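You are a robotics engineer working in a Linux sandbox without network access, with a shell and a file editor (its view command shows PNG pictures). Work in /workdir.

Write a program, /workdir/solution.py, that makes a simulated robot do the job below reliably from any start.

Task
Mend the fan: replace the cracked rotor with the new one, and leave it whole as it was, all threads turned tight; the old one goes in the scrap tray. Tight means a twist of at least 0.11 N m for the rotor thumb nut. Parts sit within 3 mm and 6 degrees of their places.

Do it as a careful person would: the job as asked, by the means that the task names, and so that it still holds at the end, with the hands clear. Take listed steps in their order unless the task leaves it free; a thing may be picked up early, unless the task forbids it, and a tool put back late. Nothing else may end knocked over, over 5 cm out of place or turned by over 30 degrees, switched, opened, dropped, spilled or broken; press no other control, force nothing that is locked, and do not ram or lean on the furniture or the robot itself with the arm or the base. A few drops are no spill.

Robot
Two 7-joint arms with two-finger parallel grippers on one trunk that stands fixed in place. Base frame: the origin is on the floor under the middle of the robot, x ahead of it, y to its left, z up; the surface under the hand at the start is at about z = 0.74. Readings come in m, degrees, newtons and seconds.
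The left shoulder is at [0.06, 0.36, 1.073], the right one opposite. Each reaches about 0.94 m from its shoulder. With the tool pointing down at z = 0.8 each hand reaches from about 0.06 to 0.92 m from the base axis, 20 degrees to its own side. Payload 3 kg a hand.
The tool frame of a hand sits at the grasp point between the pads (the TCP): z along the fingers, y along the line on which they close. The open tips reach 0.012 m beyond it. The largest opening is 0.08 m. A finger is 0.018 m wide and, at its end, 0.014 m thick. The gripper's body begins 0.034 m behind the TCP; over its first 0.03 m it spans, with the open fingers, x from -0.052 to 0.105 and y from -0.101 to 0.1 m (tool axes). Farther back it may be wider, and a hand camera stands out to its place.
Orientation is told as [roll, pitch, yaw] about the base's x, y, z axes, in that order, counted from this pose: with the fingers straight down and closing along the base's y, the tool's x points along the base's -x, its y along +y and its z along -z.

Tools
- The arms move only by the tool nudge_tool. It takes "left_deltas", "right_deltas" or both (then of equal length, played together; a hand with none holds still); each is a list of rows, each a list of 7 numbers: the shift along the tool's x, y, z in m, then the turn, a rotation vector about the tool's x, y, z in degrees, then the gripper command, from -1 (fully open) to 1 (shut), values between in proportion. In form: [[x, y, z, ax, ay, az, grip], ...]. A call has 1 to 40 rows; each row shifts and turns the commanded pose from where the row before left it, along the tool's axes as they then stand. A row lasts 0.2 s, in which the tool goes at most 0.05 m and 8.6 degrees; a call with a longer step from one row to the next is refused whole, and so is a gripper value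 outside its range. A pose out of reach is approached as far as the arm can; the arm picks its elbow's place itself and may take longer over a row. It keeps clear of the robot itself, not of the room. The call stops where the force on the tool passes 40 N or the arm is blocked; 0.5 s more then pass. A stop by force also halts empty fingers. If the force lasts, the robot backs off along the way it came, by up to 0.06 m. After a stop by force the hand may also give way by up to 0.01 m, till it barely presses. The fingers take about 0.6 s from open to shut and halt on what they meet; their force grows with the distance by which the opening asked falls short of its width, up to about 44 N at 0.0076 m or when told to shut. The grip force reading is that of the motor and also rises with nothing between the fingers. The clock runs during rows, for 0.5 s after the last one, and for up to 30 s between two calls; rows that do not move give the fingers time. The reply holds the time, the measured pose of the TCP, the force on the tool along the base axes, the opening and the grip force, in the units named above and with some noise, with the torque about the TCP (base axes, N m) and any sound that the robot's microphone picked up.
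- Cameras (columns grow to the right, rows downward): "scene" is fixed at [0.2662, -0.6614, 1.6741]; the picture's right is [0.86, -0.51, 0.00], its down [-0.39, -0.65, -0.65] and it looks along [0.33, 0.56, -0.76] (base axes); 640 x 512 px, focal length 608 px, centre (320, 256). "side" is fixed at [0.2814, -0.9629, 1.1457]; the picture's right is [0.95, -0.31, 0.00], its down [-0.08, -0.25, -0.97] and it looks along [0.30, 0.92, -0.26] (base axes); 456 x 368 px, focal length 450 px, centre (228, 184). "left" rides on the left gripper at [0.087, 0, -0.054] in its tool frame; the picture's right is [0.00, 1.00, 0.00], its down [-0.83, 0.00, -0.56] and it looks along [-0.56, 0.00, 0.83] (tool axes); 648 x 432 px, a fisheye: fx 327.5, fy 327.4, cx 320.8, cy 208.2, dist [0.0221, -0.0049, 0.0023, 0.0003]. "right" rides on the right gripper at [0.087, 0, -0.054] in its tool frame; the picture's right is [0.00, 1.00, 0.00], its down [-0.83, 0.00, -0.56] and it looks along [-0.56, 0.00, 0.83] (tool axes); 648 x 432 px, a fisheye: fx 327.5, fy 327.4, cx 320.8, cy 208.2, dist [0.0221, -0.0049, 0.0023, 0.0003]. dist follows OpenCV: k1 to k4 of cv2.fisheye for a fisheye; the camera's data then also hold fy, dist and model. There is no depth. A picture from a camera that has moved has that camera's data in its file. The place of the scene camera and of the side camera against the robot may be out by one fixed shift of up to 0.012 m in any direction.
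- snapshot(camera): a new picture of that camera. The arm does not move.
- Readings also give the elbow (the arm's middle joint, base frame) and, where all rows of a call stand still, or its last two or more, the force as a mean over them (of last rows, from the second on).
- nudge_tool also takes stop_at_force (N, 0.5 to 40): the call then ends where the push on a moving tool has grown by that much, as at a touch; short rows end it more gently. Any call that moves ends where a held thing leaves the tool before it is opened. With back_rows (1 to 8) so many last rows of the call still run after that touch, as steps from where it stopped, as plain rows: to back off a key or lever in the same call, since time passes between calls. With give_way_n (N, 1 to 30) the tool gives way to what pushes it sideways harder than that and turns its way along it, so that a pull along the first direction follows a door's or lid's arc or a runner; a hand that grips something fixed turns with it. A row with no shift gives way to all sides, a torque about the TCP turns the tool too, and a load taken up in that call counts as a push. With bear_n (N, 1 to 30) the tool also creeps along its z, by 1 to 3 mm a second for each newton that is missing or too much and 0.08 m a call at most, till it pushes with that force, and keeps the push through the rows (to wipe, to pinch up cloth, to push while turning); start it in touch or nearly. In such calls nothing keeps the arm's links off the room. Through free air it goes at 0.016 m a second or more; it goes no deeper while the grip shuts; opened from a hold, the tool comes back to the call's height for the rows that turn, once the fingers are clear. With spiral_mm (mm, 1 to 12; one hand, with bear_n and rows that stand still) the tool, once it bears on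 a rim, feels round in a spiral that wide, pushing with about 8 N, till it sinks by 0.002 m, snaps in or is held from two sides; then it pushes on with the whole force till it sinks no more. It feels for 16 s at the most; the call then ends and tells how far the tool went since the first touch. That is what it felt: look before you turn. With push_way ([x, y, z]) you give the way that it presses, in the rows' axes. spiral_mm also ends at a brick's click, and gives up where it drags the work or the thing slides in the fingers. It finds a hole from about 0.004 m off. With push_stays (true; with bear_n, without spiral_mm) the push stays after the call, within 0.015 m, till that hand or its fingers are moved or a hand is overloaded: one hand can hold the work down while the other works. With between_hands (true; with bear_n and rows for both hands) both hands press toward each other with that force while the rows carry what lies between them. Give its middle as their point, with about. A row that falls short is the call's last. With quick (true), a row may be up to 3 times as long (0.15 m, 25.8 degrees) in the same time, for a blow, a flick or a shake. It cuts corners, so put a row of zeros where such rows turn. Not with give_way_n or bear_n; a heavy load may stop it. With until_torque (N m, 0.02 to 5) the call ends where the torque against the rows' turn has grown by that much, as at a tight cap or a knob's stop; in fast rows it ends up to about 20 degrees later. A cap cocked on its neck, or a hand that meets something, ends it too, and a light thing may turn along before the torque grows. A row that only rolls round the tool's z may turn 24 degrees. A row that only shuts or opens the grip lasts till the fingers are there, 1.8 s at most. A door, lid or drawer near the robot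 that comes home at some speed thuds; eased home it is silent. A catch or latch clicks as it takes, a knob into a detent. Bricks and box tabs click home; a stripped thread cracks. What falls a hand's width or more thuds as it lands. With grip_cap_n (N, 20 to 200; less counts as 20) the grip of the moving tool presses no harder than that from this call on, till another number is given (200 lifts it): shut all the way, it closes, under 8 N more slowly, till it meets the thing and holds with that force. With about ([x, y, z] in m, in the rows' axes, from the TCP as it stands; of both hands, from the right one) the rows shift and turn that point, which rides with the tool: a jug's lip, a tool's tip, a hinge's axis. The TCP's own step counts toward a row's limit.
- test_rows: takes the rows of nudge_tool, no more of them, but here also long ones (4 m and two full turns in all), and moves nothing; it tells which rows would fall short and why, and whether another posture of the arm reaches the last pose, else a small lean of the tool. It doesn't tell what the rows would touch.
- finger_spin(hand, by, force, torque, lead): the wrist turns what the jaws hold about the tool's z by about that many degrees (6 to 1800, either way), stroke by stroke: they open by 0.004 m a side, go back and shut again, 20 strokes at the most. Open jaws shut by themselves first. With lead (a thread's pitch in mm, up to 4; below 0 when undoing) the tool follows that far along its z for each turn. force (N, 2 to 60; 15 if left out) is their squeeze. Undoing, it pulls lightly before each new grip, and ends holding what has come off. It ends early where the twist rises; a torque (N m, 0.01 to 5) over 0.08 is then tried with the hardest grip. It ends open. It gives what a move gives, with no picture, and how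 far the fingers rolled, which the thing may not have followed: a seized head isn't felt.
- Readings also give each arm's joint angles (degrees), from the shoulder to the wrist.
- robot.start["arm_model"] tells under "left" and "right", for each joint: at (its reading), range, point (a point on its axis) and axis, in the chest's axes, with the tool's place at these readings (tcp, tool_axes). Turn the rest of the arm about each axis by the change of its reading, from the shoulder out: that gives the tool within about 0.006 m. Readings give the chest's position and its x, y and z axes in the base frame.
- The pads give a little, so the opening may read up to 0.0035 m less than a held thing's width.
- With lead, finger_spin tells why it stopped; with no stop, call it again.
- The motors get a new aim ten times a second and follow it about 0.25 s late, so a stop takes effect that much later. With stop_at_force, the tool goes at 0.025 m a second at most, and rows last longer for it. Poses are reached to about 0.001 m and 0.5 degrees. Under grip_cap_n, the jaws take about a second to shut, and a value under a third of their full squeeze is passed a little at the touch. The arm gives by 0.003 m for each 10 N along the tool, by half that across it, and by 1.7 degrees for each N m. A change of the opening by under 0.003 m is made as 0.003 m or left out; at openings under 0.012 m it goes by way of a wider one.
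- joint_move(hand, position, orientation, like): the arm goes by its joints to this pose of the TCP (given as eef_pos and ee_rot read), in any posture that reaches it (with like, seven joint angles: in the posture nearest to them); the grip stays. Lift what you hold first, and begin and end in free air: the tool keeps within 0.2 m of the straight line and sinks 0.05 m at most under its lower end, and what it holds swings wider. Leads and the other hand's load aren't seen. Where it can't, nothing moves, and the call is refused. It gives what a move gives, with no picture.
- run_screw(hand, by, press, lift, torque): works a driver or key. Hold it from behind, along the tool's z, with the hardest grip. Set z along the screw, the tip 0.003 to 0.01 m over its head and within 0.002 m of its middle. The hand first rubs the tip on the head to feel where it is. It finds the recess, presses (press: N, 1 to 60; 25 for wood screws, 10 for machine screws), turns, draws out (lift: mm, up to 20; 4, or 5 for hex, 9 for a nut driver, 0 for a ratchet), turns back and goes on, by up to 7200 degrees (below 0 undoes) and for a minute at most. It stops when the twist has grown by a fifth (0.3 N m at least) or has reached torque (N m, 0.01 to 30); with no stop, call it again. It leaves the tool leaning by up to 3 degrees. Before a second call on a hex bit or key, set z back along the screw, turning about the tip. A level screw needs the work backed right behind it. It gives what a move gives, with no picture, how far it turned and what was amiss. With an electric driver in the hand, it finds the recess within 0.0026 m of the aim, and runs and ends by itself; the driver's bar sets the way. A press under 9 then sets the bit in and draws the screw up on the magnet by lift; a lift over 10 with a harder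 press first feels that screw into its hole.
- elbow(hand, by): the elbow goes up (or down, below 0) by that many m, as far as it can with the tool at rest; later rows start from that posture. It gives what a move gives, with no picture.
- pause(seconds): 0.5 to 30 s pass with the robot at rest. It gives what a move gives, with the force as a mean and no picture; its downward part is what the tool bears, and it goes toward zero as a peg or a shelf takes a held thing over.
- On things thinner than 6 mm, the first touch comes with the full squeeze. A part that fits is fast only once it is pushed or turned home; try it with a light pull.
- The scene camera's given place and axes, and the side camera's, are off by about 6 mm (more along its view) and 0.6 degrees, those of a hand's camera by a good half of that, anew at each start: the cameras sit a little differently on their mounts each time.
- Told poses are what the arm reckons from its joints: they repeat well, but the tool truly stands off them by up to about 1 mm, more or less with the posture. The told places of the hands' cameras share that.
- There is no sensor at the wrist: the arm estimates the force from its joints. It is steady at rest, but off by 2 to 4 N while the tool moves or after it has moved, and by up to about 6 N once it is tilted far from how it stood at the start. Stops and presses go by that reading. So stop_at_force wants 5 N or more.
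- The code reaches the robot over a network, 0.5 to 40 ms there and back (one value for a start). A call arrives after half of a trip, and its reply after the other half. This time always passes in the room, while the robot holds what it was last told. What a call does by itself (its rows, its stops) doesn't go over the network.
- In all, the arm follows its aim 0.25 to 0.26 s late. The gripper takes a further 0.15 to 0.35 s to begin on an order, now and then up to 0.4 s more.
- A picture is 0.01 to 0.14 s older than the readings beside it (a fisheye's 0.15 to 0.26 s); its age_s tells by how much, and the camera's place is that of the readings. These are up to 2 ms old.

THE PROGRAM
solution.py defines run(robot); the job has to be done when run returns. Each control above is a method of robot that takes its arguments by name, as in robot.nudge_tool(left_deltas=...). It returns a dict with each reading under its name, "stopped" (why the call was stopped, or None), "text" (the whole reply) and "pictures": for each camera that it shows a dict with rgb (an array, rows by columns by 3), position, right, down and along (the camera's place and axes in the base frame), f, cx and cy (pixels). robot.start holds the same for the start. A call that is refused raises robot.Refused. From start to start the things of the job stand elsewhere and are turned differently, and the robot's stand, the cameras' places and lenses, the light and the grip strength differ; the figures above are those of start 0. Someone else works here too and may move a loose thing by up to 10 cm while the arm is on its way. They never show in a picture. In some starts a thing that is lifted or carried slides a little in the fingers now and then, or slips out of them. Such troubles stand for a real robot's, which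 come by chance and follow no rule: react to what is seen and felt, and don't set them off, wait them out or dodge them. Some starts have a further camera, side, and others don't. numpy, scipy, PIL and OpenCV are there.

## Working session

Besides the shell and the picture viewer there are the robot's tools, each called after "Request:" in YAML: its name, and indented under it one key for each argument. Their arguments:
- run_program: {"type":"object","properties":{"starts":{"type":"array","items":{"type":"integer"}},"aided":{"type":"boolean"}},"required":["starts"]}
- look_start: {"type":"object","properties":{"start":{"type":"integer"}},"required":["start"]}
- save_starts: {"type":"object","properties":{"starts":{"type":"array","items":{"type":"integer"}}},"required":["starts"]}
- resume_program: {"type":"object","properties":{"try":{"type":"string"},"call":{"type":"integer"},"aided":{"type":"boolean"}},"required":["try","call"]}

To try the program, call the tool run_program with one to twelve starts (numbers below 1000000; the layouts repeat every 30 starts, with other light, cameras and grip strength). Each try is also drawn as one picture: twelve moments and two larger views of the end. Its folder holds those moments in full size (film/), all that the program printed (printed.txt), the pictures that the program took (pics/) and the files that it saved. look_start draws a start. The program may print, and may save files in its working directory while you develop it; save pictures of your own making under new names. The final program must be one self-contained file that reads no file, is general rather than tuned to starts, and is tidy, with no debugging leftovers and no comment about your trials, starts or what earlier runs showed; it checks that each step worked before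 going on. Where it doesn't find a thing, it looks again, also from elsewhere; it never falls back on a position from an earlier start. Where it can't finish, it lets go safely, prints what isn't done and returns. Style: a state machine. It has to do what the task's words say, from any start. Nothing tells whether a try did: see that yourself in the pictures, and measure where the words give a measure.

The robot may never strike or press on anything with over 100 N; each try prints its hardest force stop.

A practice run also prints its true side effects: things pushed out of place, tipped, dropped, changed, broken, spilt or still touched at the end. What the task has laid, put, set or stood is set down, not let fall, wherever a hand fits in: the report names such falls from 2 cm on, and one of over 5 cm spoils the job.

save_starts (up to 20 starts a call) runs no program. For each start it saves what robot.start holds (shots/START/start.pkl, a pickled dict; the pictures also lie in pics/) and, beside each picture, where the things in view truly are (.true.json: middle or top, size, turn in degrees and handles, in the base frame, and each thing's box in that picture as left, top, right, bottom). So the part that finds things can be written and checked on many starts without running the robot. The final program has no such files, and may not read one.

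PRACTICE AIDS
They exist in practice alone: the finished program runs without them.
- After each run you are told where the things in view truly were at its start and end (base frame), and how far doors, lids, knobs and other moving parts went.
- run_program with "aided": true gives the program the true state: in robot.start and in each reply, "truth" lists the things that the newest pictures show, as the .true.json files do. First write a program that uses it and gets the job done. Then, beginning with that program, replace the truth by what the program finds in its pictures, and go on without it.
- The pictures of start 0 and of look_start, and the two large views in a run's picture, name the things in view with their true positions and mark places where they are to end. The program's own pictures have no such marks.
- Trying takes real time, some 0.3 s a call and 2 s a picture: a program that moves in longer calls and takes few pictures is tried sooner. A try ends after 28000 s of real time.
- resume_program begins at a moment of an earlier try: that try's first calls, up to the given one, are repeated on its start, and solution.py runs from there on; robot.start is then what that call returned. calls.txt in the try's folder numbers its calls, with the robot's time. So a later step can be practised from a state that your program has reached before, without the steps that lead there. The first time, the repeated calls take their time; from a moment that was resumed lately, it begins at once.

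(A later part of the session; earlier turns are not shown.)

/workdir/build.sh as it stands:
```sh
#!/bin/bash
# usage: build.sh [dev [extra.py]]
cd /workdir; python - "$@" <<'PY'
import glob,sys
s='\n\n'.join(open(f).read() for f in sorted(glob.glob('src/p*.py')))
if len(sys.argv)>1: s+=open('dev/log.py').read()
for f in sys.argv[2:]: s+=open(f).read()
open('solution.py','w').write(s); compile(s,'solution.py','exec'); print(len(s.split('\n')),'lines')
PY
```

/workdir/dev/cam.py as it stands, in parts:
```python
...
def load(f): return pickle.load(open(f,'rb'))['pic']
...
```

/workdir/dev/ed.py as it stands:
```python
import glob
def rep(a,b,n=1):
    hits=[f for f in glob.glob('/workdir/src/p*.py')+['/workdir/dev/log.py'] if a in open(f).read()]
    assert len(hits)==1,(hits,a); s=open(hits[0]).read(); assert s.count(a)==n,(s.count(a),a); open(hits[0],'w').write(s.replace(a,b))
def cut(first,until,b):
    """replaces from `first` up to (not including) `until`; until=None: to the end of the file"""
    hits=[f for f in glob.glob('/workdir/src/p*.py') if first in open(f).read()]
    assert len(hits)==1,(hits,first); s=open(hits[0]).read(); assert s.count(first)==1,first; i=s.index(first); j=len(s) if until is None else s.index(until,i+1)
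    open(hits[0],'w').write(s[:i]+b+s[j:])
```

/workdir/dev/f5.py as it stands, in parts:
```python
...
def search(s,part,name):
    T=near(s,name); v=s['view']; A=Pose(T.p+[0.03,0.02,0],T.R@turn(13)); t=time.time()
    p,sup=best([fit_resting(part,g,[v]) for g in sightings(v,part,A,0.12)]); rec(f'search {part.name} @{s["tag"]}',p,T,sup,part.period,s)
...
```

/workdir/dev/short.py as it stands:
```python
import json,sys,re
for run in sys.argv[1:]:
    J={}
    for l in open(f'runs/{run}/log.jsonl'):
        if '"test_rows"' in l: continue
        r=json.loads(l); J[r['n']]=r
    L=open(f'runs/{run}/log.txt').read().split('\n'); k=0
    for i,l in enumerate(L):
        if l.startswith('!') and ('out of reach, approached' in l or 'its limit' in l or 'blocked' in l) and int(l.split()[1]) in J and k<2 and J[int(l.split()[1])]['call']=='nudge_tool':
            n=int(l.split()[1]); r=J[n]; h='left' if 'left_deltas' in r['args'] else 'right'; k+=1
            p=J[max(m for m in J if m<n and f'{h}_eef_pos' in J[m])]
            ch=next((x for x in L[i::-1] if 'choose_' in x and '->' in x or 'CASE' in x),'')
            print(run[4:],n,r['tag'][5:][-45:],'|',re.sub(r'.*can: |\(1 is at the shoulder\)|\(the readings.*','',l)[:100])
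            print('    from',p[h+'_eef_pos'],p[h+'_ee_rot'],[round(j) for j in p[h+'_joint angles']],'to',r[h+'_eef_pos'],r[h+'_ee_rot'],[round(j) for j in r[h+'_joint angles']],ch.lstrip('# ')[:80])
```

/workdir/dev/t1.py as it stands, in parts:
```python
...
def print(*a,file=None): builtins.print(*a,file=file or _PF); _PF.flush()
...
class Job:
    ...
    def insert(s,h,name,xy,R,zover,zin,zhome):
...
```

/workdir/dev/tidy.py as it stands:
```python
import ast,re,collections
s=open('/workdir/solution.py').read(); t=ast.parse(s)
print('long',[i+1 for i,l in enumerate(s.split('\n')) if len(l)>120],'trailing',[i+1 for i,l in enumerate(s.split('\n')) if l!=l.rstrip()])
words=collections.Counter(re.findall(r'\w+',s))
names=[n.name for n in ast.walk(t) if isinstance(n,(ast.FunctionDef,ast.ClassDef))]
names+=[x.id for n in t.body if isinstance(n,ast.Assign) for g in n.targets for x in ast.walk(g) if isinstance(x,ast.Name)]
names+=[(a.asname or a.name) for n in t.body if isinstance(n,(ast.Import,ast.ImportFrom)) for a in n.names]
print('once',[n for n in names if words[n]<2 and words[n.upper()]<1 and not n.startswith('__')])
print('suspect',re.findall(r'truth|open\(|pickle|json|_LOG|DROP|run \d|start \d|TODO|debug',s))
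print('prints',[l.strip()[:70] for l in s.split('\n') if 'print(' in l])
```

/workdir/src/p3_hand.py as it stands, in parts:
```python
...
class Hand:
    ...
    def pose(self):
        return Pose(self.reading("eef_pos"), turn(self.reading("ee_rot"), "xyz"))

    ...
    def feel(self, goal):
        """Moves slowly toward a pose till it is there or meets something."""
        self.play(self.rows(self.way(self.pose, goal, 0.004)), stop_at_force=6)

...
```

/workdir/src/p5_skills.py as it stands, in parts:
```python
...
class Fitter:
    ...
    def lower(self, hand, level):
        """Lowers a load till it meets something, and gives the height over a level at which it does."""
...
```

Request:
run_program:
  starts: [28,10,15,3]
  aided: true

```text
start 28: the program ran to its end; ended at 2060 s after 1149 calls; force stops 0; side effects: none; picture: runs/051_start28/film.png
truly, at the start (base frame, m): new rotor middle [0.733, 0.352, 0.757], turned 145.0 degrees; fan guard middle [0.76, 0.0, 0.912], turned -90.0 degrees; rotor thumb nut middle [0.76, 0.0, 0.904], turned -90.0 degrees; guard clip middle [0.76, 0.118, 0.897], turned -90.0 degrees; guard clip middle [0.76, -0.118, 0.897], turned -90.0 degrees; cracked rotor middle [0.76, -0.006, 0.877], turned -90.0 degrees; tfan scrap top [0.734, -0.315, 0.744], turned -92.0 degrees; table fan middle [0.76, 0.0, 0.823], turned -90.0 degrees
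truly, at the end (base frame, m): new rotor middle [0.753, 0.351, 0.757], turned 133.0 degrees; fan guard middle [0.661, 0.55, 0.769], turned -90.0 degrees; rotor thumb nut middle [0.602, 0.3, 0.75], turned -177.0 degrees; guard clip middle [0.576, 0.167, 0.75], turned 54.0 degrees; guard clip middle [0.671, -0.525, 0.75], turned 138.0 degrees; cracked rotor middle [0.76, -0.006, 0.877], turned -90.0 degrees; tfan scrap top [0.732, -0.315, 0.744], turned -91.0 degrees; scrap tray middle [0.732, -0.315, 0.751], turned -91.0 degrees
r(-0.08,-0.42,t90):5 | l(-0.15,0.17,t90):2 | t:0 | l(-0.14,0.27,t90):2 | t(-0.18,0.40,t90):2 | l(-0.10,0.36,t90):3 | r(-0.07,-0.49,t90):2 | r(-0.04,-0.48,t90):2
The fan is mended.
calls 1149 pics 258 t 2060.5 cpu 430

start 10: the program ran to its end; ended at 4205 s after 2277 calls; force stops 0; side effects: tfan nut is still touched; picture: runs/051_start10/film.png
truly, at the start (base frame, m): new rotor middle [0.687, 0.239, 0.757], turned 107.0 degrees; fan guard middle [0.46, 0.05, 0.912], turned -90.0 degrees; rotor thumb nut middle [0.46, 0.05, 0.904], turned -90.0 degrees; guard clip middle [0.46, 0.168, 0.897], turned -90.0 degrees; guard clip middle [0.46, -0.068, 0.897], turned -90.0 degrees; cracked rotor middle [0.46, 0.044, 0.877], turned -90.0 degrees; tfan scrap top [0.483, -0.287, 0.744], turned -111.0 degrees; leaflet middle [0.779, -0.185, 0.873], turned -99.0 degrees; scrap tray middle [0.483, -0.287, 0.751], turned -111.0 degrees; table fan middle [0.46, 0.05, 0.823], turned -90.0 degrees
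truly, at the end (base frame, m): new rotor middle [0.708, 0.546, 0.757], turned 107.0 degrees; fan guard middle [0.47, 0.49, 0.769], turned -90.0 degrees; rotor thumb nut middle [0.162, 0.024, 0.061], turned 60.0 degrees; guard clip middle [0.658, 0.249, 0.75], turned 147.0 degrees; guard clip middle [0.576, -0.5, 0.75], turned -115.0 degrees; cracked rotor middle [0.461, 0.044, 0.877], turned -90.0 degrees; tfan scrap top [0.483, -0.287, 0.744], turned -111.0 degrees; scrap tray middle [0.483, -0.287, 0.751], turned -111.0 degrees
setup trouble the right hand has lost its hold
FAIL 7 thumb nut [] ['the thumb nut is not to be seen', 'the thumb nut is not to be seen', 'the thumb nut is not to be seen', 'the thumb nut is not to be seen'] 0
r(-0.16,-0.33,t90):2 !the right hand fell short | r:0 | l(0.23,0.18,t0):7 !the left hand has lost its hold | r(-0.20,-0.38,t58):4 !the right clip can't be set down !the right hand has lost its hold | r(0.01,-0.47,t90):3 !the right hand has lost its hold | r(0.09,-0.61,t90):16 !the right hand has lost its hold !the right hand has lost its hold !the right hand has lost its hold | l(0.19,0.26,t180):4 !the left hand has lost its hold
The fan is mended.
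calls 2277 pics 534 t 4204.6 cpu 1747

start 15: the program ran to its end; ended at 1769 s after 1005 calls; force stops 0; side effects: none; picture: runs/051_start15/film.png
truly, at the start (base frame, m): new rotor middle [0.585, 0.27, 0.757], turned 105.0 degrees; fan guard middle [0.51, -0.1, 0.912], turned -90.0 degrees; rotor thumb nut middle [0.51, -0.1, 0.904], turned -90.0 degrees; guard clip middle [0.51, 0.018, 0.897], turned -90.0 degrees; guard clip middle [0.51, -0.218, 0.897], turned -90.0 degrees; cracked rotor middle [0.51, -0.106, 0.877], turned -90.0 degrees; tfan scrap top [0.554, -0.357, 0.744], turned -83.0 degrees; scrap tray middle [0.554, -0.357, 0.751], turned -83.0 degrees; table fan middle [0.51, -0.1, 0.823], turned -90.0 degrees; leaflet middle [0.801, -0.337, 0.873], turned -95.0 degrees
truly, at the end (base frame, m): new rotor middle [0.585, 0.271, 0.757], turned 105.0 degrees; fan guard middle [0.641, 0.082, 0.769], turned -180.0 degrees; rotor thumb nut middle [0.41, 0.157, 0.75], turned 35.0 degrees; guard clip middle [0.69, 0.454, 0.75], turned 25.0 degrees; guard clip middle [0.592, -0.567, 0.75], turned -8.0 degrees; cracked rotor middle [0.512, -0.106, 0.877], turned -90.0 degrees; tfan scrap top [0.554, -0.357, 0.744], turned -83.0 degrees; scrap tray middle [0.554, -0.357, 0.751], turned -83.0 degrees; leaflet middle [0.801, -0.337, 0.873], turned -95.0 degrees
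l(-0.02,0.32,t90):2 | t(-0.14,0.29,t90):2 | t(0.14,0.48,t180):2 | t(0.05,0.48,t180):2 | t(-0.24,0.37,t90):1 | r(-0.19,-0.21,t90):1 | l(0.24,0.22,t90):2 | t(0.22,0.41,t90):1
The fan is mended.
calls 1005 pics 222 t 1768.6 cpu 257

start 3: the program ran to its end; ended at 2482 s after 1366 calls; force stops 1, the hardest at 40 N; side effects: none; picture: runs/051_start3/film.png
truly, at the start (base frame, m): new rotor middle [0.532, 0.313, 0.757], turned 136.0 degrees; fan guard middle [0.51, 0.05, 0.912], turned -90.0 degrees; rotor thumb nut middle [0.51, 0.05, 0.904], turned -90.0 degrees; guard clip middle [0.51, 0.168, 0.897], turned -90.0 degrees; guard clip middle [0.51, -0.068, 0.897], turned -90.0 degrees; cracked rotor middle [0.51, 0.043, 0.877], turned -90.0 degrees; tfan scrap top [0.414, -0.215, 0.744], turned -98.0 degrees; table fan middle [0.51, 0.05, 0.823], turned -90.0 degrees; scrap tray middle [0.414, -0.215, 0.751], turned -98.0 degrees
truly, at the end (base frame, m): new rotor middle [0.532, 0.313, 0.757], turned 136.0 degrees; fan guard middle [0.579, 0.493, 0.769], turned -94.0 degrees; rotor thumb nut middle [0.439, 0.481, 0.75], turned 44.0 degrees; guard clip middle [0.747, 0.256, 0.75], turned -153.0 degrees; guard clip middle [0.619, -0.327, 0.75], turned 87.0 degrees; cracked rotor middle [0.512, 0.044, 0.877], turned -90.0 degrees; tfan scrap top [0.414, -0.215, 0.744], turned -98.0 degrees; scrap tray middle [0.414, -0.215, 0.751], turned -98.0 degrees; leaflet middle [0.858, -0.296, 0.873], turned -89.0 degrees
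setup trouble the left hand has lost its hold
t:0 | l(0.10,0.66,t90):3 !the left hand has lost its hold | r(-0.07,-0.50,t90):2 | t(-0.06,0.39,t180):8 !the thumb nut can't be stood up | r(0.04,-0.55,t90):2 | l(-0.14,0.43,t90):6 | t(0.18,0.19,t90):2 | r(-0.09,-0.49,t90):2
The fan is mended.
calls 1366 pics 311 t 2481.7 cpu 527
```

```bash
cd /workdir && python dev/short.py 051_start10 051_start3 | cut -c1-260; cat > /tmp/case.py <<'E'
import sys,re
run,k=sys.argv[1],sys.argv[2]
t=open(f'/workdir/runs/{run}/log.txt').read().split('# CASE ')
c=[x for x in t[1:] if x.startswith(k+' ')][0]
out=[]
for l in c.split('\n'):
    if re.search(r'choose_grasp.*->|choose_place ->|examine -> True|pick_up ->|regard|TROUBLE|lower ->|^#fetch',l):
        l=re.sub(r'\s+',' ',l); l=re.sub(r'(\d\.\d{3})\d',r'\1',l)
        if l.startswith('#fetch'): break
        if 'TROUBLE' in l and out and 'TROUBLE' in out[-1]: continue
        if 'examine' in l and out and 'examine' in out[-1]: out.pop()
        if 'pick_up -> True' in l: continue
        out.append(l[2:150])
print('\n'.join(out[:int(sys.argv[3]) if len(sys.argv)>3 else 40]))
E
python /tmp/case.py 051_start10 3 22; echo; python /tmp/case.py 051_start3 3 34
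```

```text
start10 241 recover/make_ready/locate/examine | row 5 (row 5: the arm would meet the robot's body; short by 0.004 m and 4.0 degrees)
    from [0.2991, -0.4338, 0.9345] [0.0, 57.7, 73.3] [5, -18, 10, 168, -46, 74, -28] to [0.3068, -0.4471, 0.9502] [0.0, 40.5, 87.0] [48, -53, -46, 174, -70, 89, -36] CASE 0 right clip
start3 1200 recover/make_ready/put_aside/set_down/lower | ! 1200 stopped in row 19 (left hand): the force on the tool passed its limit at 40 N 
    from [0.3793, 0.6101, 0.8274] [-0.2, -0.4, -110.4] [-41, 8, 3, 155, -1, 18, -148] to [0.3796, 0.6097, 0.7565] [-0.2, -0.4, -110.4] [-40, 22, 1, 152, -4, 7, -146] choose_place -> (0.3800 0.6100 0.7571 y-110.6 t0.0)   pic274
examine -> True (0.265 -0.327 0.757 y-7.0 t57.9) err 4.5 -1.9 21.6 truetilt 90 sup 1.00 pic169
choose_grasp right clip -> [right (0.275 -0.331 0.766 y-22.3 t45.0)] pic169
choose_place -> (0.630 -0.450 0.753 y69.4 t12.9) pic172
regard -> held [ -2.5 0.7 -15.3] y-0.0 t12.9 (0.629 -0.448 0.810 y69.6 t0.1) err -3.6 -8.5 12.7 truetilt 32 sup 0.20 pic173
regard -> held [ -2.5 0.7 -21. ] y-0.0 t12.9 (0.630 -0.446 0.745 y69.6 t0.1) err -3.5 -7.9 7.7 truetilt 33 sup 0.13 pic174
regard -> held [ -2.5 0.7 -20.9] y-0.0 t12.9 (0.630 -0.446 0.745 y69.6 t0.1) err -3.5 -7.9 7.8 truetilt 33 sup 0.13 pic175
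lower -> 0.005 sup 0.13 pic175
choose_place -> (0.570 -0.520 0.761 y-5.4 t12.9) pic175
regard -> held [ -2.5 0.7 -20.9] y-0.0 t12.9 (0.571 -0.519 0.810 y-5.3 t0.2) err -8.4 1.8 7.3 truetilt 33 sup 0.22 pic176
regard -> held [ -2.5 0.7 -20.5] y-0.0 t12.9 (0.571 -0.519 0.746 y-5.3 t0.2) err -8.5 1.3 8.0 truetilt 33 sup 0.30 pic177
regard -> held [ -2.5 0.8 -20.6] y-0.0 t12.9 (0.571 -0.519 0.746 y-5.3 t0.2) err -8.4 1.3 8.0 truetilt 34 sup 0.27 pic178
lower -> 0.006 sup 0.30 pic178
choose_place -> (0.670 -0.520 0.760 y-5.3 t12.9) pic178
regard -> held [ -2.5 0.8 -20.9] y-0.0 t12.9 (0.673 -0.519 0.809 y-5.3 t0.2) err -7.7 1.1 7.9 truetilt 34 sup 0.22 pic179
regard -> held [ -2.5 0.8 -20.5] y-0.0 t12.9 (0.671 -0.520 0.746 y-5.3 t0.2) err -8.2 1.0 8.1 truetilt 36 sup 0.27 pic180
regard -> held [ -2.5 0.8 -20.4] y-0.0 t12.9 (0.671 -0.520 0.746 y-5.3 t0.2) err -8.2 1.0 8.1 truetilt 38 sup 0.25 pic181
lower -> 0.006 sup 0.27 pic181
put_aside TROUBLE the right clip can't be set down 
choose_place -> (0.470 -0.480 0.760 y-5.7 t12.9) pic181
regard -> held [ -2.5 0.7 -20.2] y-0.0 t12.9 (0.472 -0.480 0.809 y-5.6 t0.2) err -8.9 1.5 8.6 truetilt 38 sup 0.25 pic182
regard -> held [ -2.5 0.7 -20.2] y-0.0 t12.9 (0.472 -0.480 0.746 y-5.6 t0.5) err -8.9 1.3 8.1 truetilt 38 sup 0.30 pic183
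lower TROUBLE the right hand has lost its hold sup 0.30

examine -> True (0.451 0.443 0.760 y-1.8 t180.0) err 0.4 0.5 20.0 truetilt 180 sup 0.84 pic129
choose_grasp thumb nut -> [left (0.451 0.443 0.756 y-111.6 t32.0)] pic129
pick_up -> False sup 0.45 pic130
examine -> True (0.451 0.443 0.760 y2.9 t180.0) err 0.2 0.5 20.0 truetilt 180 sup 0.89 pic133
choose_grasp thumb nut -> [left (0.451 0.443 0.756 y50.1 t45.0)] pic133
pick_up -> False sup 0.58 pic134
examine -> True (0.451 0.443 0.760 y-1.4 t180.0) err 0.3 0.5 20.0 truetilt 180 sup 0.94 pic137
choose_grasp thumb nut -> [left (0.451 0.443 0.756 y6.5 t0.0)] pic137
choose_place -> (0.760 0.320 0.759 y-98.5 t45.0) pic140
regard -> held [ 0.2 -0.2 5.1] y0.0 t179.8 (0.759 0.316 0.833 y-98.2 t134.7) err 0.3 0.2 28.4 truetilt 135 sup 0.58 pic141
lower -> -0.000 pic141
examine -> True (0.765 0.334 0.760 y-141.0 t180.0) err 0.2 0.9 20.0 truetilt 180 sup 0.88 pic144
choose_grasp thumb nut -> [left (0.765 0.334 0.756 y-1.2 t0.0)] pic144
choose_place -> (0.420 0.580 0.759 y-0.9 t45.0) pic147
regard -> held [0. 0.3 4.3] y0.0 t180.0 (0.423 0.580 0.833 y-0.8 t135.0) err -0.5 0.9 28.5 truetilt 135 sup 0.70 pic148
lower -> -0.000 pic148
examine -> True (0.401 0.580 0.760 y1.1 t180.0) err 0.0 0.1 20.0 truetilt 180 sup 0.96 pic151
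choose_grasp thumb nut -> [left (0.401 0.580 0.756 y-27.1 t45.0)] pic151
choose_place -> (0.430 0.510 0.756 y-87.8 t32.0) pic154
regard -> held [-2.7 -0.4 3.7] y0.0 t135.0 (0.429 0.514 0.827 y-87.6 t103.1) err -0.6 0.2 21.7 truetilt 103 sup 0.35 pic155
lower -> -0.000 pic155
examine -> True (0.428 0.520 0.753 y-87.8 t90.0) err -0.5 -0.1 18.5 truetilt 86 sup 0.91 pic158
choose_grasp thumb nut -> [left (0.428 0.507 0.756 y-87.8 t0.0)] pic158
choose_place -> (0.760 0.380 0.756 y-87.8 t0.3) pic161
regard -> held [-12.7 0. -1.6] y-0.0 t89.7 (0.760 0.393 0.825 y-87.8 t90.0) err -0.6 0.9 20.1 truetilt 86 sup 0.43 pic162
lower -> -0.000 pic162
examine -> True (0.760 0.394 0.753 y-87.4 t90.0) err -0.5 0.4 18.5 truetilt 86 sup 0.87 pic165
choose_grasp thumb nut -> [left (0.760 0.381 0.756 y-87.4 t0.0)] pic165
choose_place -> (0.400 0.470 0.757 y77.5 t0.2) pic168
regard -> held [-13. -0.3 -3.5] y0.0 t89.8 (0.397 0.455 0.823 y77.9 t90.1) err 0.3 0.7 18.9 truetilt 88 sup 0.47 pic169
lower -> -0.000 pic169
examine -> True (0.396 0.456 0.753 y78.4 t90.0) err 0.3 0.8 17.5 truetilt 90 sup 0.93 pic172
choose_grasp thumb nut -> [left (0.398 0.468 0.756 y-101.6 t32.0)] pic172
choose_place -> (0.420 0.580 0.759 y-13.5 t45.0) pic175
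```

```bash
cd /workdir && python - <<'E'
import json
L=open('runs/051_start10/log.txt').read().split('\n')
i=next(i for i,l in enumerate(L) if l.startswith('# CASE 7'))
print('\n'.join(l[:170] for l in L[i-9:i+1]))
for l in open('runs/051_start10/log.jsonl'):
    r=json.loads(l)
    for t in r.get('truth') or []:
        if t['name']=='rotor thumb nut': last=(r['n'],t['centre'],t.get('tilt'))
print(last)
E
```

```text
>   t 3513.1 l [0.3319, 0.5214, 0.8855] [0.2, -40.3, -120.3] F [0.0, 0.2, -2.0] Mz 0.14 w 0.0262 j7 -172.8
> 1868 nudge left_=(3, [0.0392, 0.0004, 0.0461, -0.0083, 0.3004, -0.2464], 1.0) 
>   t 3514.2 l [0.3319, 0.5216, 0.8246] [0.1, -40.2, -120.3] F [0.3, -1.1, -1.3] Mz 0.03 w 0.0262 j7 -184.3
> 1869 nudge left_=(1, [0.0, 0.0, 0.0, 0.0, 0.0, 0.0], -0.25) 
>   t 3515.3 l [0.3319, 0.5215, 0.8246] [0.1, -40.2, -120.3] F [0.5, -1.1, -1.7] Mz 0.01 w 0.0502 j7 -184.3
> 1870 pause secon=2.5 
! 1870 heard: thud
> 1871 nudge left_=(5, [-0.0387, 0.0001, -0.0458, 0.0, 0.0, 0.0], -0.25) 
>   t 3519.8 l [0.3328, 0.5214, 0.8844] [0.1, -40.0, -120.2] F [0.6, 0.0, -2.0] Mz 0.1 w 0.0502 j7 -172.7
# CASE 7 thumb nut
(2277, [0.162, 0.024, 0.061], 78)
```

```bash
cd /workdir && awk '/^# CASE 3/{f=1} f' runs/051_start3/log.txt | sed -n '/choose_grasp thumb nut/,/pick_up -> False/p' | grep -v "^> [0-9]* nudge" | cut -c1-170 | head -30; grep -n "def fit_resting" -A14 src/p1_see.py src/p2_parts.py
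```

```text
#  choose_grasp thumb nut -> [left (0.4514 0.4435 0.7562 y-111.6 t32.0)]   pic129
#  pick_up left thumb nut (0.4514 0.4435 0.7562 y-111.6 t32.0) [call 570 t 1064.7]
#   grasp left thumb nut (0.4514 0.4435 0.7562 y-111.6 t32.0) [call 570 t 1064.7]
#    straddle left thumb nut (0.4514 0.4435 0.7562 y-111.6 t32.0) [call 570 t 1064.7]
>   t 1072.1 l [0.4676, 0.4827, 0.8251] [-0.3, 0.2, -111.7] F [-0.8, -2.2, -0.9] Mz 0.29 w 0.0502 j7 -127.3
>   t 1073.8 l [0.4669, 0.4835, 0.8253] [0.1, -32.0, -111.8] F [-1.0, -0.6, -1.1] Mz 0.04 w 0.0502 j7 -155.0
>   t 1074.7 l [0.467, 0.4835, 0.8253] [0.1, -32.0, -111.8] F [-0.8, -0.3, -1.4] Mz 0.04 w 0.0502 j7 -154.9
> 574 snaps camer=left pic130
#     confirm thumb nut -> True (0.4512 0.4431 0.7600 y-1.9 t180.0) err 0.2 0.1 20.0 truetilt 180 sup 0.45 pic130
>   t 1078.3 l [0.458, 0.4603, 0.7848] [0.1, -31.6, -111.5] F [1.5, -0.6, 0.1] Mz -0.09 w 0.0502 j7 -156.2
! 575 stopped in row 15 (left hand): the force on the tool changed by as much as was asked; the commanded pose now lies on the row's line, as far along as the tool got
>   t 1079.3 l [0.4581, 0.4598, 0.7841] [0.1, -31.5, -111.3] F [-0.4, -0.9, 1.5] Mz 0.02 w 0.0502 j7 -156.1
! 576 stopped in row 2 (left hand): the force on the tool changed by as much as was asked; the commanded pose now lies on the row's line, as far along as the tool got
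>   t 1080.6 l [0.4672, 0.4842, 0.8246] [-0.2, -32.4, -111.6] F [-1.6, -0.4, -0.3] Mz -0.04 w 0.0502 j7 -154.8
#    straddle -> False  sup 0.45 pic130
#   grasp -> False  sup 0.45 pic130
#  pick_up -> False  sup 0.45 pic130
#  choose_grasp thumb nut -> [left (0.4512 0.4435 0.7562 y50.1 t45.0)]   pic133
#  pick_up left thumb nut (0.4512 0.4435 0.7562 y50.1 t45.0) [call 587 t 1094.6]
#   grasp left thumb nut (0.4512 0.4435 0.7562 y50.1 t45.0) [call 587 t 1094.6]
#    straddle left thumb nut (0.4512 0.4435 0.7562 y50.1 t45.0) [call 587 t 1094.6]
>   t 1098.6 l [0.495, 0.4961, 0.8245] [-0.1, 0.4, 50.2] F [-1.0, -1.0, 0.0] Mz 0.07 w 0.0502 j7 32.6
>   t 1100.5 l [0.4954, 0.496, 0.8258] [0.1, 44.8, 50.2] F [1.0, 0.0, -1.0] Mz -0.09 w 0.0502 j7 16.7
>   t 1101.4 l [0.4953, 0.496, 0.8257] [0.1, 44.8, 50.2] F [0.7, -0.4, -0.8] Mz -0.1 w 0.0502 j7 16.7
> 591 snaps camer=left pic134
#     confirm thumb nut -> True (0.4513 0.4437 0.7600 y3.1 t180.0) err 0.3 0.7 20.0 truetilt 180 sup 0.58 pic134
>   t 1105.4 l [0.4694, 0.4652, 0.7846] [0.0, 44.5, 50.1] F [1.3, -0.2, 0.5] Mz -0.04 w 0.0502 j7 15.6
! 592 stopped in row 17 (left hand): the force on the tool changed by as much as was asked; the commanded pose now lies on the row's line, as far along as the tool got
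>   t 1106.5 l [0.4687, 0.4639, 0.7832] [-0.2, 44.3, 50.1] F [-0.9, 0.4, 2.2] Mz 0.18 w 0.0502 j7 15.5
! 593 stopped in row 3 (left hand): the force on the tool changed by as much as was asked; the commanded pose now lies on the row's line, as far along as the tool got
src/p2_parts.py:217:def fit_resting(shape, guess, views):
src/p2_parts.py-218-    """Fits a shape that can only have slid or turned on what it rests on."""
src/p2_parts.py-219-    return fit(shape, guess, views, (0.008, 0.008, 0), (0, 0, 8))
src/p2_parts.py-220-
src/p2_parts.py-221-
src/p2_parts.py-222-def fit_held(part, tool, held, view):
src/p2_parts.py-223-    """Fits a part that may have slid down or twisted between the fingers."""
src/p2_parts.py-224-    yaws, swing = (range(-16, 17, 4), (1, 2, 5)) if part.period else ([0], (0, 0, 0))
src/p2_parts.py-225-    starts = [tool * upright((0, 0), -drop, yaw) * held for drop in (0, 0.005) for yaw in yaws]
src/p2_parts.py-226-    return best(fit(part.shape, start, [view], (0.0004, 0.0004, 0.004), swing, tool.R) for start in starts)
src/p2_parts.py-227-
src/p2_parts.py-228-
src/p2_parts.py-229-def shows_bore(view, part, end):
src/p2_parts.py-230-    """Whether the end of a round part that lies at this pose shows a dark hole."""
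src/p2_parts.py-231-    hole, rim = (sample(view.rgb, view.project(end.place(circle(radius, count=12)))).sum(1)
```

```bash
cd /workdir && cat > /tmp/e4.py <<'E'
import sys; sys.path.insert(0,'/workdir/dev')
from ed import rep,cut
rep('''        before = math.inf
        while pose.p[2] + 0.003 < hand.pose.p[2] < before - 0.002:  # the force reading may stop it in free air
            before = hand.pose.p[2]
            hand.feel(part.pose * offset)
''','''        for force in (6, 8, 11):  # the force reading may stop it in free air
            if hand.pose.p[2] > pose.p[2] + 0.003:
                hand.feel(part.pose * offset, force)
''')
rep('''    def feel(self, goal):''','''    def feel(self, goal, force=6):''')
rep('''stop_at_force=6)''','''stop_at_force=force)''')
rep('''        if self.lower(hand, level) > 0.005:
''','''        if self.lower(hand, level) > 0.008:
''')
E
python /tmp/e4.py && ./build.sh && python dev/tidy.py | head -3; cat dev/drop.py dev/drop_a.py; ls dev
```

```text
1770 lines
long [] trailing []
once []
suspect []

# ---- dev only: forced drops
import random as _random
_DROP=dict(rng=None,n=0)
_play=Hand.play
def _dropping(self,rows,**o):
    D=_DROP; job=D['job']
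    if D['rng'] is None: D['rng']=_random.Random(repr(self.robot.start['left_joint angles'])+repr(self.robot.start['right_eef_pos'])+_SALT)
    if self.load and not o and D['n']<_MOST and D.get('calm',0)<=_LOG.t and len(rows)<=40:
        P=self.pose
        for i,r in enumerate(rows):
            step=np.linalg.norm(r[:3]); P=P.stepped(np.r_[Hand.TOOL@r[:3],np.radians(Hand.TOOL@r[3:6])],P.R)
            near=gap(P.p,job.fan.pose.p); kind=self.load.name.split()[-1]
            if step>0.003 and P.p[2]>TABLE+0.04 and D['rng'].random()<_chance(kind,near,P.p[2],self.load.name):
                D['n']+=1; D['calm']=_LOG.t+_CALM
                cutrows=[list(x) for x in rows[:i+3]]
                for x in cutrows[i:]: x[6]=max(1-2*(self.width+0.02)/0.08,-1)
                self.call('nudge_tool',**{f'{self.name}_deltas':cutrows})
                self.call('nudge_tool',**{f'{self.name}_deltas':self.rest(1)})
                rep=_LOG.r.pause(seconds=1.5); _LOG.n+=1; _LOG.dump('pause',{},rep); self.load.pose=self.pose*self.held
                t=_true(self.load)
                msg=f'DROP {self.load.name} at r {near:.2f} z {P.p[2]:.2f} -> '+(f'{np.round(t[0],3).tolist()} r {gap(t[0],job.fan.pose.p):.2f} tilt {t[3]}' if t else 'unseen')
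                _LOG.say('#',msg); _bi.print(msg)
                if self.lost_load: raise Trouble(f"the {self.name} hand has lost its hold")
                return False
    return _play(self,rows,**o)
Hand.play=_dropping
_init=Job.__init__
def _init2(self,robot): _init(self,robot); _DROP['job']=self
Job.__init__=_init2
TRIES=9
_SALT='a'; _MOST=5; _CALM=0
def _chance(kind,near,z,name):
    return {'clip':0.012,'nut':0.09 if near<0.12 else 0.012,'guard':0.04 if 0.01<near<0.22 else 0.004,'rotor':0.04 if 0.01<near<0.2 else 0.004}[kind]
arms.py
arms2.py
arms3.py
cam.py
cases.py
clean_045.py
data.py
drop.py
drop_a.py
drop_b.py
e1.py
e10.py
e11.py
e12.py
e2.py
e3.py
e4.py
e5.py
e6.py
e7.py
e8.py
e9.py
ed.py
f1.py
f2.py
f3.py
f4.py
f5.py
f6.py
feels.py
g1.py
g2.py
g3.py
g4.py
h.py
joints.py
lib0.py
log.py
lst.py
m.png
m2.png
m_left.png
m_scene.png
mont.py
q1.py
q2.py
q3.py
rep.py
replay.py
seek0.py
short.py
slips.py
sum.py
t1.py
t2.py
tfall.py
tgrasp.py
tidy.py
tip.py
tseek.py
tseek2.py
under.py
x_arms.py
x_stop.py
```

```bash
cd /workdir && cp -r src src_final4 && sed "s/_SALT='a'; _MOST=5/_SALT='c'; _MOST=3/" dev/drop_a.py > dev/drop_c.py && ./build.sh dev dev/drop.py dev/drop_c.py
```

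```text
1890 lines
```

Request:
run_program:
  starts: [4,7,13,16,21,25]
  aided: true

```text
start 4: the program ran to its end; ended at 1386 s after 769 calls; force stops 1, the hardest at 40 N; side effects: none; picture: runs/052_start4/film.png
truly, at the start (base frame, m): new rotor middle [0.484, 0.344, 0.757], turned 115.0 degrees; fan guard middle [0.46, 0.05, 0.912], turned -90.0 degrees; rotor thumb nut middle [0.46, 0.05, 0.904], turned -90.0 degrees; guard clip middle [0.46, 0.168, 0.897], turned -90.0 degrees; guard clip middle [0.46, -0.068, 0.897], turned -90.0 degrees; cracked rotor middle [0.46, 0.044, 0.877], turned -90.0 degrees; tfan scrap top [0.52, -0.287, 0.744], turned -89.0 degrees; table fan middle [0.46, 0.05, 0.823], turned -90.0 degrees; leaflet middle [0.769, -0.251, 0.873], turned -99.0 degrees
truly, at the end (base frame, m): new rotor middle [0.455, 0.053, 0.877], turned 148.0 degrees; fan guard middle [0.461, 0.05, 0.912], turned -92.0 degrees; rotor thumb nut middle [0.461, 0.05, 0.904], turned -112.0 degrees; guard clip middle [0.465, 0.168, 0.897], turned -92.0 degrees; guard clip middle [0.457, -0.068, 0.897], turned -93.0 degrees; cracked rotor middle [0.514, -0.284, 0.761], turned 150.0 degrees; tfan scrap top [0.52, -0.287, 0.744], turned -89.0 degrees; scrap tray middle [0.52, -0.287, 0.751], turned -89.0 degrees; leaflet middle [0.769, -0.251, 0.873], turned -99.0 degrees
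DROP thumb nut at r 0.00 z 0.94 -> [0.461, 0.05, 0.912] r 0.00 tilt 0
Trouble trying to undo the thumb nut: the left hand has lost its hold.
DROP thumb nut at r 0.20 z 0.95 -> [0.29, 0.065, 0.754] r 0.17 tilt 90
Trouble trying to undo the thumb nut: the left hand has lost its hold.
DROP cracked rotor at r 0.09 z 0.97 -> [0.442, 0.017, 0.881] r 0.04 tilt 18
Trouble trying to lay the cracked rotor in the scrap tray: the right hand has lost its hold.
The fan is mended.
calls 769 pics 173 t 1386.1 cpu 102

start 7: the program ran to its end; ended at 1368 s after 718 calls; force stops 0; side effects: none; picture: runs/052_start7/film.png
truly, at the start (base frame, m): new rotor middle [0.506, 0.23, 0.757], turned 102.0 degrees; fan guard middle [0.46, -0.05, 0.912], turned -90.0 degrees; rotor thumb nut middle [0.46, -0.05, 0.904], turned -90.0 degrees; guard clip middle [0.46, 0.068, 0.897], turned -90.0 degrees; guard clip middle [0.46, -0.168, 0.897], turned -90.0 degrees; cracked rotor middle [0.46, -0.056, 0.877], turned -90.0 degrees; tfan scrap top [0.457, -0.361, 0.744], turned -125.0 degrees; leaflet middle [0.746, -0.357, 0.873], turned -93.0 degrees; table fan middle [0.46, -0.05, 0.823], turned -90.0 degrees; scrap tray middle [0.457, -0.361, 0.751], turned -125.0 degrees
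truly, at the end (base frame, m): new rotor middle [0.458, -0.049, 0.877], turned 148.0 degrees; fan guard middle [0.464, -0.052, 0.912], turned -93.0 degrees; rotor thumb nut middle [0.464, -0.052, 0.904], turned -57.0 degrees; guard clip middle [0.469, 0.066, 0.897], turned -79.0 degrees; guard clip middle [0.459, -0.17, 0.897], turned -38.0 degrees; cracked rotor middle [0.457, -0.368, 0.761], turned -90.0 degrees; tfan scrap top [0.457, -0.361, 0.744], turned -125.0 degrees; scrap tray middle [0.457, -0.361, 0.751], turned -125.0 degrees; leaflet middle [0.746, -0.357, 0.873], turned -93.0 degrees
DROP left clip at r 0.12 z 0.93 -> [0.461, 0.068, 0.899] r 0.12 tilt 0
Trouble trying to pull the clips off: the left hand has lost its hold.
DROP thumb nut at r 0.00 z 0.93 -> [0.462, -0.05, 0.912] r 0.00 tilt 0
Trouble trying to undo the thumb nut: the left hand has lost its hold.
DROP thumb nut at r 0.00 z 0.95 -> [0.462, -0.05, 0.912] r 0.00 tilt 0
Trouble trying to undo the thumb nut: the left hand has lost its hold.
The fan is mended.
calls 718 pics 157 t 1367.7 cpu 78

start 13: the program ran to its end; ended at 1308 s after 752 calls; force stops 0; side effects: none; picture: runs/052_start13/film.png
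truly, at the start (base frame, m): new rotor middle [0.521, 0.344, 0.757], turned -177.0 degrees; fan guard middle [0.56, 0.0, 0.912], turned -90.0 degrees; rotor thumb nut middle [0.56, 0.0, 0.904], turned -90.0 degrees; guard clip middle [0.56, 0.118, 0.897], turned -90.0 degrees; guard clip middle [0.56, -0.118, 0.897], turned -90.0 degrees; cracked rotor middle [0.56, -0.006, 0.877], turned -90.0 degrees; tfan scrap top [0.525, -0.294, 0.744], turned -60.0 degrees; scrap tray middle [0.525, -0.294, 0.751], turned -60.0 degrees; table fan middle [0.56, 0.0, 0.823], turned -90.0 degrees
truly, at the end (base frame, m): new rotor middle [0.561, -0.007, 0.877], turned -90.0 degrees; fan guard middle [0.562, 0.001, 0.912], turned -91.0 degrees; rotor thumb nut middle [0.561, 0.0, 0.904], turned -122.0 degrees; guard clip middle [0.562, 0.118, 0.897], turned -92.0 degrees; guard clip middle [0.56, -0.118, 0.897], turned -91.0 degrees; cracked rotor middle [0.524, -0.3, 0.761], turned -89.0 degrees; tfan scrap top [0.525, -0.294, 0.744], turned -60.0 degrees; scrap tray middle [0.525, -0.294, 0.751], turned -60.0 degrees; leaflet middle [0.877, -0.398, 0.873], turned -93.0 degrees
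DROP new rotor at r 0.12 z 0.96 -> [0.551, 0.079, 0.896] r 0.08 tilt 19
Trouble trying to put the new rotor on: the left hand has lost its hold.
DROP new rotor at r 0.17 z 0.95 -> [0.536, 0.142, 0.757] r 0.14 tilt 0
Trouble trying to put the new rotor on: the left hand has lost its hold.
DROP thumb nut at r 0.03 z 0.94 -> [0.497, 0.484, 0.75] r 0.49 tilt 0
Trouble trying to screw the thumb nut on: the left hand has lost its hold.
The fan is mended.
calls 752 pics 178 t 1307.5 cpu 93

start 16: the program ran to its end; ended at 1229 s after 654 calls; force stops 0; side effects: none; picture: runs/052_start16/film.png
truly, at the start (base frame, m): new rotor middle [0.485, 0.269, 0.757], turned -11.0 degrees; fan guard middle [0.56, 0.0, 0.912], turned -90.0 degrees; rotor thumb nut middle [0.56, 0.0, 0.904], turned -90.0 degrees; guard clip middle [0.56, 0.118, 0.897], turned -90.0 degrees; guard clip middle [0.56, -0.118, 0.897], turned -90.0 degrees; cracked rotor middle [0.56, -0.006, 0.877], turned -90.0 degrees; tfan scrap top [0.467, -0.265, 0.744], turned -86.0 degrees; table fan middle [0.56, 0.0, 0.823], turned -90.0 degrees; scrap tray middle [0.467, -0.265, 0.751], turned -86.0 degrees
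truly, at the end (base frame, m): new rotor middle [0.567, 0.004, 0.877], turned 29.0 degrees; fan guard middle [0.562, 0.0, 0.912], turned -91.0 degrees; rotor thumb nut middle [0.561, 0.0, 0.904], turned -22.0 degrees; guard clip middle [0.563, 0.118, 0.897], turned -92.0 degrees; guard clip middle [0.559, -0.118, 0.897], turned -118.0 degrees; cracked rotor middle [0.474, -0.262, 0.761], turned 30.0 degrees; tfan scrap top [0.468, -0.265, 0.744], turned -86.0 degrees; scrap tray middle [0.468, -0.265, 0.751], turned -86.0 degrees
DROP thumb nut at r 0.00 z 0.95 -> [0.561, 0.0, 0.912] r 0.00 tilt 0
Trouble trying to undo the thumb nut: the left hand has lost its hold.
DROP cracked rotor at r 0.20 z 0.97 -> [0.485, -0.243, 0.761] r 0.26 tilt 0
Trouble trying to lay the cracked rotor in the scrap tray: the right hand has lost its hold.
DROP cracked rotor at r 0.52 z 0.85 -> [0.62, -0.521, 0.757] r 0.53 tilt 0
Trouble trying to put things in order: the right hand has lost its hold.
The fan is mended.
calls 654 pics 151 t 1229.2 cpu 70

start 21: the program ran to its end; ended at 1320 s after 698 calls; force stops 0; side effects: none; picture: runs/052_start21/film.png
truly, at the start (base frame, m): new rotor middle [0.598, 0.25, 0.757], turned -67.0 degrees; fan guard middle [0.51, -0.05, 0.912], turned -90.0 degrees; rotor thumb nut middle [0.51, -0.05, 0.904], turned -90.0 degrees; guard clip middle [0.51, 0.068, 0.897], turned -90.0 degrees; guard clip middle [0.51, -0.168, 0.897], turned -90.0 degrees; cracked rotor middle [0.51, -0.056, 0.877], turned -90.0 degrees; tfan scrap top [0.519, -0.34, 0.744], turned -92.0 degrees; scrap tray middle [0.519, -0.34, 0.751], turned -92.0 degrees; leaflet middle [0.796, -0.423, 0.873], turned -87.0 degrees; table fan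 middle [0.51, -0.05, 0.823], turned -90.0 degrees
truly, at the end (base frame, m): new rotor middle [0.518, -0.047, 0.877], turned 28.0 degrees; fan guard middle [0.512, -0.05, 0.912], turned -93.0 degrees; rotor thumb nut middle [0.512, -0.05, 0.904], turned 24.0 degrees; guard clip middle [0.518, 0.068, 0.897], turned -95.0 degrees; guard clip middle [0.506, -0.168, 0.897], turned -95.0 degrees; cracked rotor middle [0.519, -0.347, 0.761], turned -91.0 degrees; tfan scrap top [0.519, -0.34, 0.744], turned -92.0 degrees; scrap tray middle [0.519, -0.34, 0.751], turned -92.0 degrees; leaflet middle [0.796, -0.423, 0.873], turned -87.0 degrees
DROP thumb nut at r 0.00 z 0.93 -> [0.511, -0.05, 0.912] r 0.00 tilt 0
Trouble trying to undo the thumb nut: the left hand has lost its hold.
DROP thumb nut at r 0.00 z 0.95 -> [0.511, -0.05, 0.912] r 0.00 tilt 0
Trouble trying to undo the thumb nut: the left hand has lost its hold.
DROP new rotor at r 0.03 z 0.96 -> [0.515, 0.019, 0.902] r 0.07 tilt 12
Trouble trying to put the new rotor on: the left hand has lost its hold.
The fan is mended.
calls 698 pics 159 t 1320.0 cpu 77

start 25: the program ran to its end; ended at 2169 s after 1303 calls; force stops 0; side effects: tfan clip1 on the floor; picture: runs/052_start25/film.png
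truly, at the start (base frame, m): new rotor middle [0.651, 0.424, 0.757], turned -29.0 degrees; fan guard middle [0.51, 0.05, 0.912], turned -90.0 degrees; rotor thumb nut middle [0.51, 0.05, 0.904], turned -90.0 degrees; guard clip middle [0.51, 0.168, 0.897], turned -90.0 degrees; guard clip middle [0.51, -0.068, 0.897], turned -90.0 degrees; cracked rotor middle [0.51, 0.044, 0.877], turned -90.0 degrees; tfan scrap top [0.482, -0.269, 0.744], turned -81.0 degrees; leaflet middle [0.817, -0.167, 0.873], turned -85.0 degrees; scrap tray middle [0.482, -0.269, 0.751], turned -81.0 degrees; table fan middle [0.51, 0.05, 0.823], turned -90.0 degrees
truly, at the end (base frame, m): new rotor middle [0.651, 0.424, 0.757], turned -29.0 degrees; fan guard middle [0.51, 0.051, 0.912], turned -90.0 degrees; rotor thumb nut middle [0.51, 0.05, 0.904], turned -90.0 degrees; guard clip middle [0.511, 0.168, 0.897], turned -90.0 degrees; guard clip middle [0.947, -1.103, 0.009], turned -7.0 degrees; cracked rotor middle [0.51, 0.043, 0.877], turned -90.0 degrees; tfan scrap top [0.482, -0.269, 0.744], turned -81.0 degrees; scrap tray middle [0.482, -0.269, 0.751], turned -81.0 degrees
Trouble trying to pull the clips off: the right hand has lost its hold.
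Trouble trying to put things in order: the right hand has lost its hold.
DROP right clip at r 0.50 z 0.82 -> [0.563, -0.448, 0.749] r 0.50 tilt 90
Trouble trying to put things in order: the right hand has lost its hold.
DROP right clip at r 0.51 z 0.99 -> [0.511, 0.168, 0.897] r 0.12 tilt 0
Trouble trying to put things in order: the right hand has lost its hold.
Trouble trying to put things in order: the right clip is not to be seen.
Trouble trying to put things in order: the right clip is not to be seen.
Trouble trying to put things in order: the right clip is not to be seen.
Trouble trying to put things in order: the right clip is not to be seen.
Trouble trying to put things in order: the right clip is not to be seen.
Not done: pull the clips off; lift the guard off; undo the thumb nut; lay the cracked rotor in the scrap tray; put the new rotor on; screw the thumb nut on; tighten the thumb nut; put the guard on; push the clips on; check the work.
calls 1303 pics 357 t 2168.9 cpu 311
```

```bash
cd /workdir; grep -n "def make_clip" -A10 src/p2_parts.py; python - <<'E'
import json,glob
f=sorted(glob.glob('shots/17/**/*.true.json',recursive=True))[0]
for t in json.load(open(f)) if isinstance(json.load(open(f)),list) else json.load(open(f)).values():
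    print(str(t)[:420])
E
grep -E "square_grasp right clip|choose_place|examine right clip" runs/052_start16/log.txt | cut -c1-150 | head -12
```

```text
99:def make_clip(hand):
100-    return Part(f"{hand.name} clip", [drum("red", 0.00873, 0, 0.02, 0.0024, 0.0011)], [(0, 0, 0.012, 0, 0.02)],
101-                grasp=0.016, width=0.017, seat=upright((0, hand.side * PIN), 0.004, -90 * hand.side), entry=0.012,
102-                hand=hand)
103-
104-
105-def make_nut():
106-    return Part("thumb nut", [drum("orange", 0.0142, 0, 0.0195, 0.003)], [(0, 0, 0.015, 0, 0.02)],
107-                grasp=0.016, width=0.027, seat=Pose([0, 0, 0.0115]), entry=0.0115)
108-
109-
0.0
[{'name': 'new rotor', 'centre': [0.498, 0.309, 0.757], 'size': [0.151, 0.162, 0.034], 'yaw': 79.0, 'tilt': 0, 'foot_top_z': [0.74, 0.774], 'box': [327, -34, 468, 106]}, {'name': 'fan guard', 'centre': [0.46, 0.0, 0.912], 'size': [0.26, 0.208, 0.058], 'yaw': -90.0, 'tilt': 0, 'foot_top_z': [0.883, 0.941], 'box': [-38, -120, 235, 160]}, {'name': 'rotor thumb nut', 'centre': [0.46, 0.0, 0.904], 'size': [0.028, 0.028, 0
#   choose_place -> (0.6700 -0.2500 0.7565 y15.0 t0.0)   pic22
#   choose_place -> (0.5000 0.5100 0.7557 y-90.2 t0.0)   pic30
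#   choose_place -> (0.6900 0.3500 0.8006 y-0.4 t0.0)   pic35
#   choose_place -> (0.5800 0.4900 0.7560 y100.4 t0.0)   pic42
#   choose_place -> (0.5000 0.4200 0.7560 y25.4 t0.0)   pic48
#   choose_place -> (0.6200 -0.5100 0.7755 y-79.6 t0.0)   pic60
#     examine right clip (0.6684 -0.2502 0.7391 y15.1 t0.3) [call 475 t 1016.7]
#    square_grasp right clip -> (0.6685 -0.2506 0.7560 y15.1 t0.0)   pic115
```

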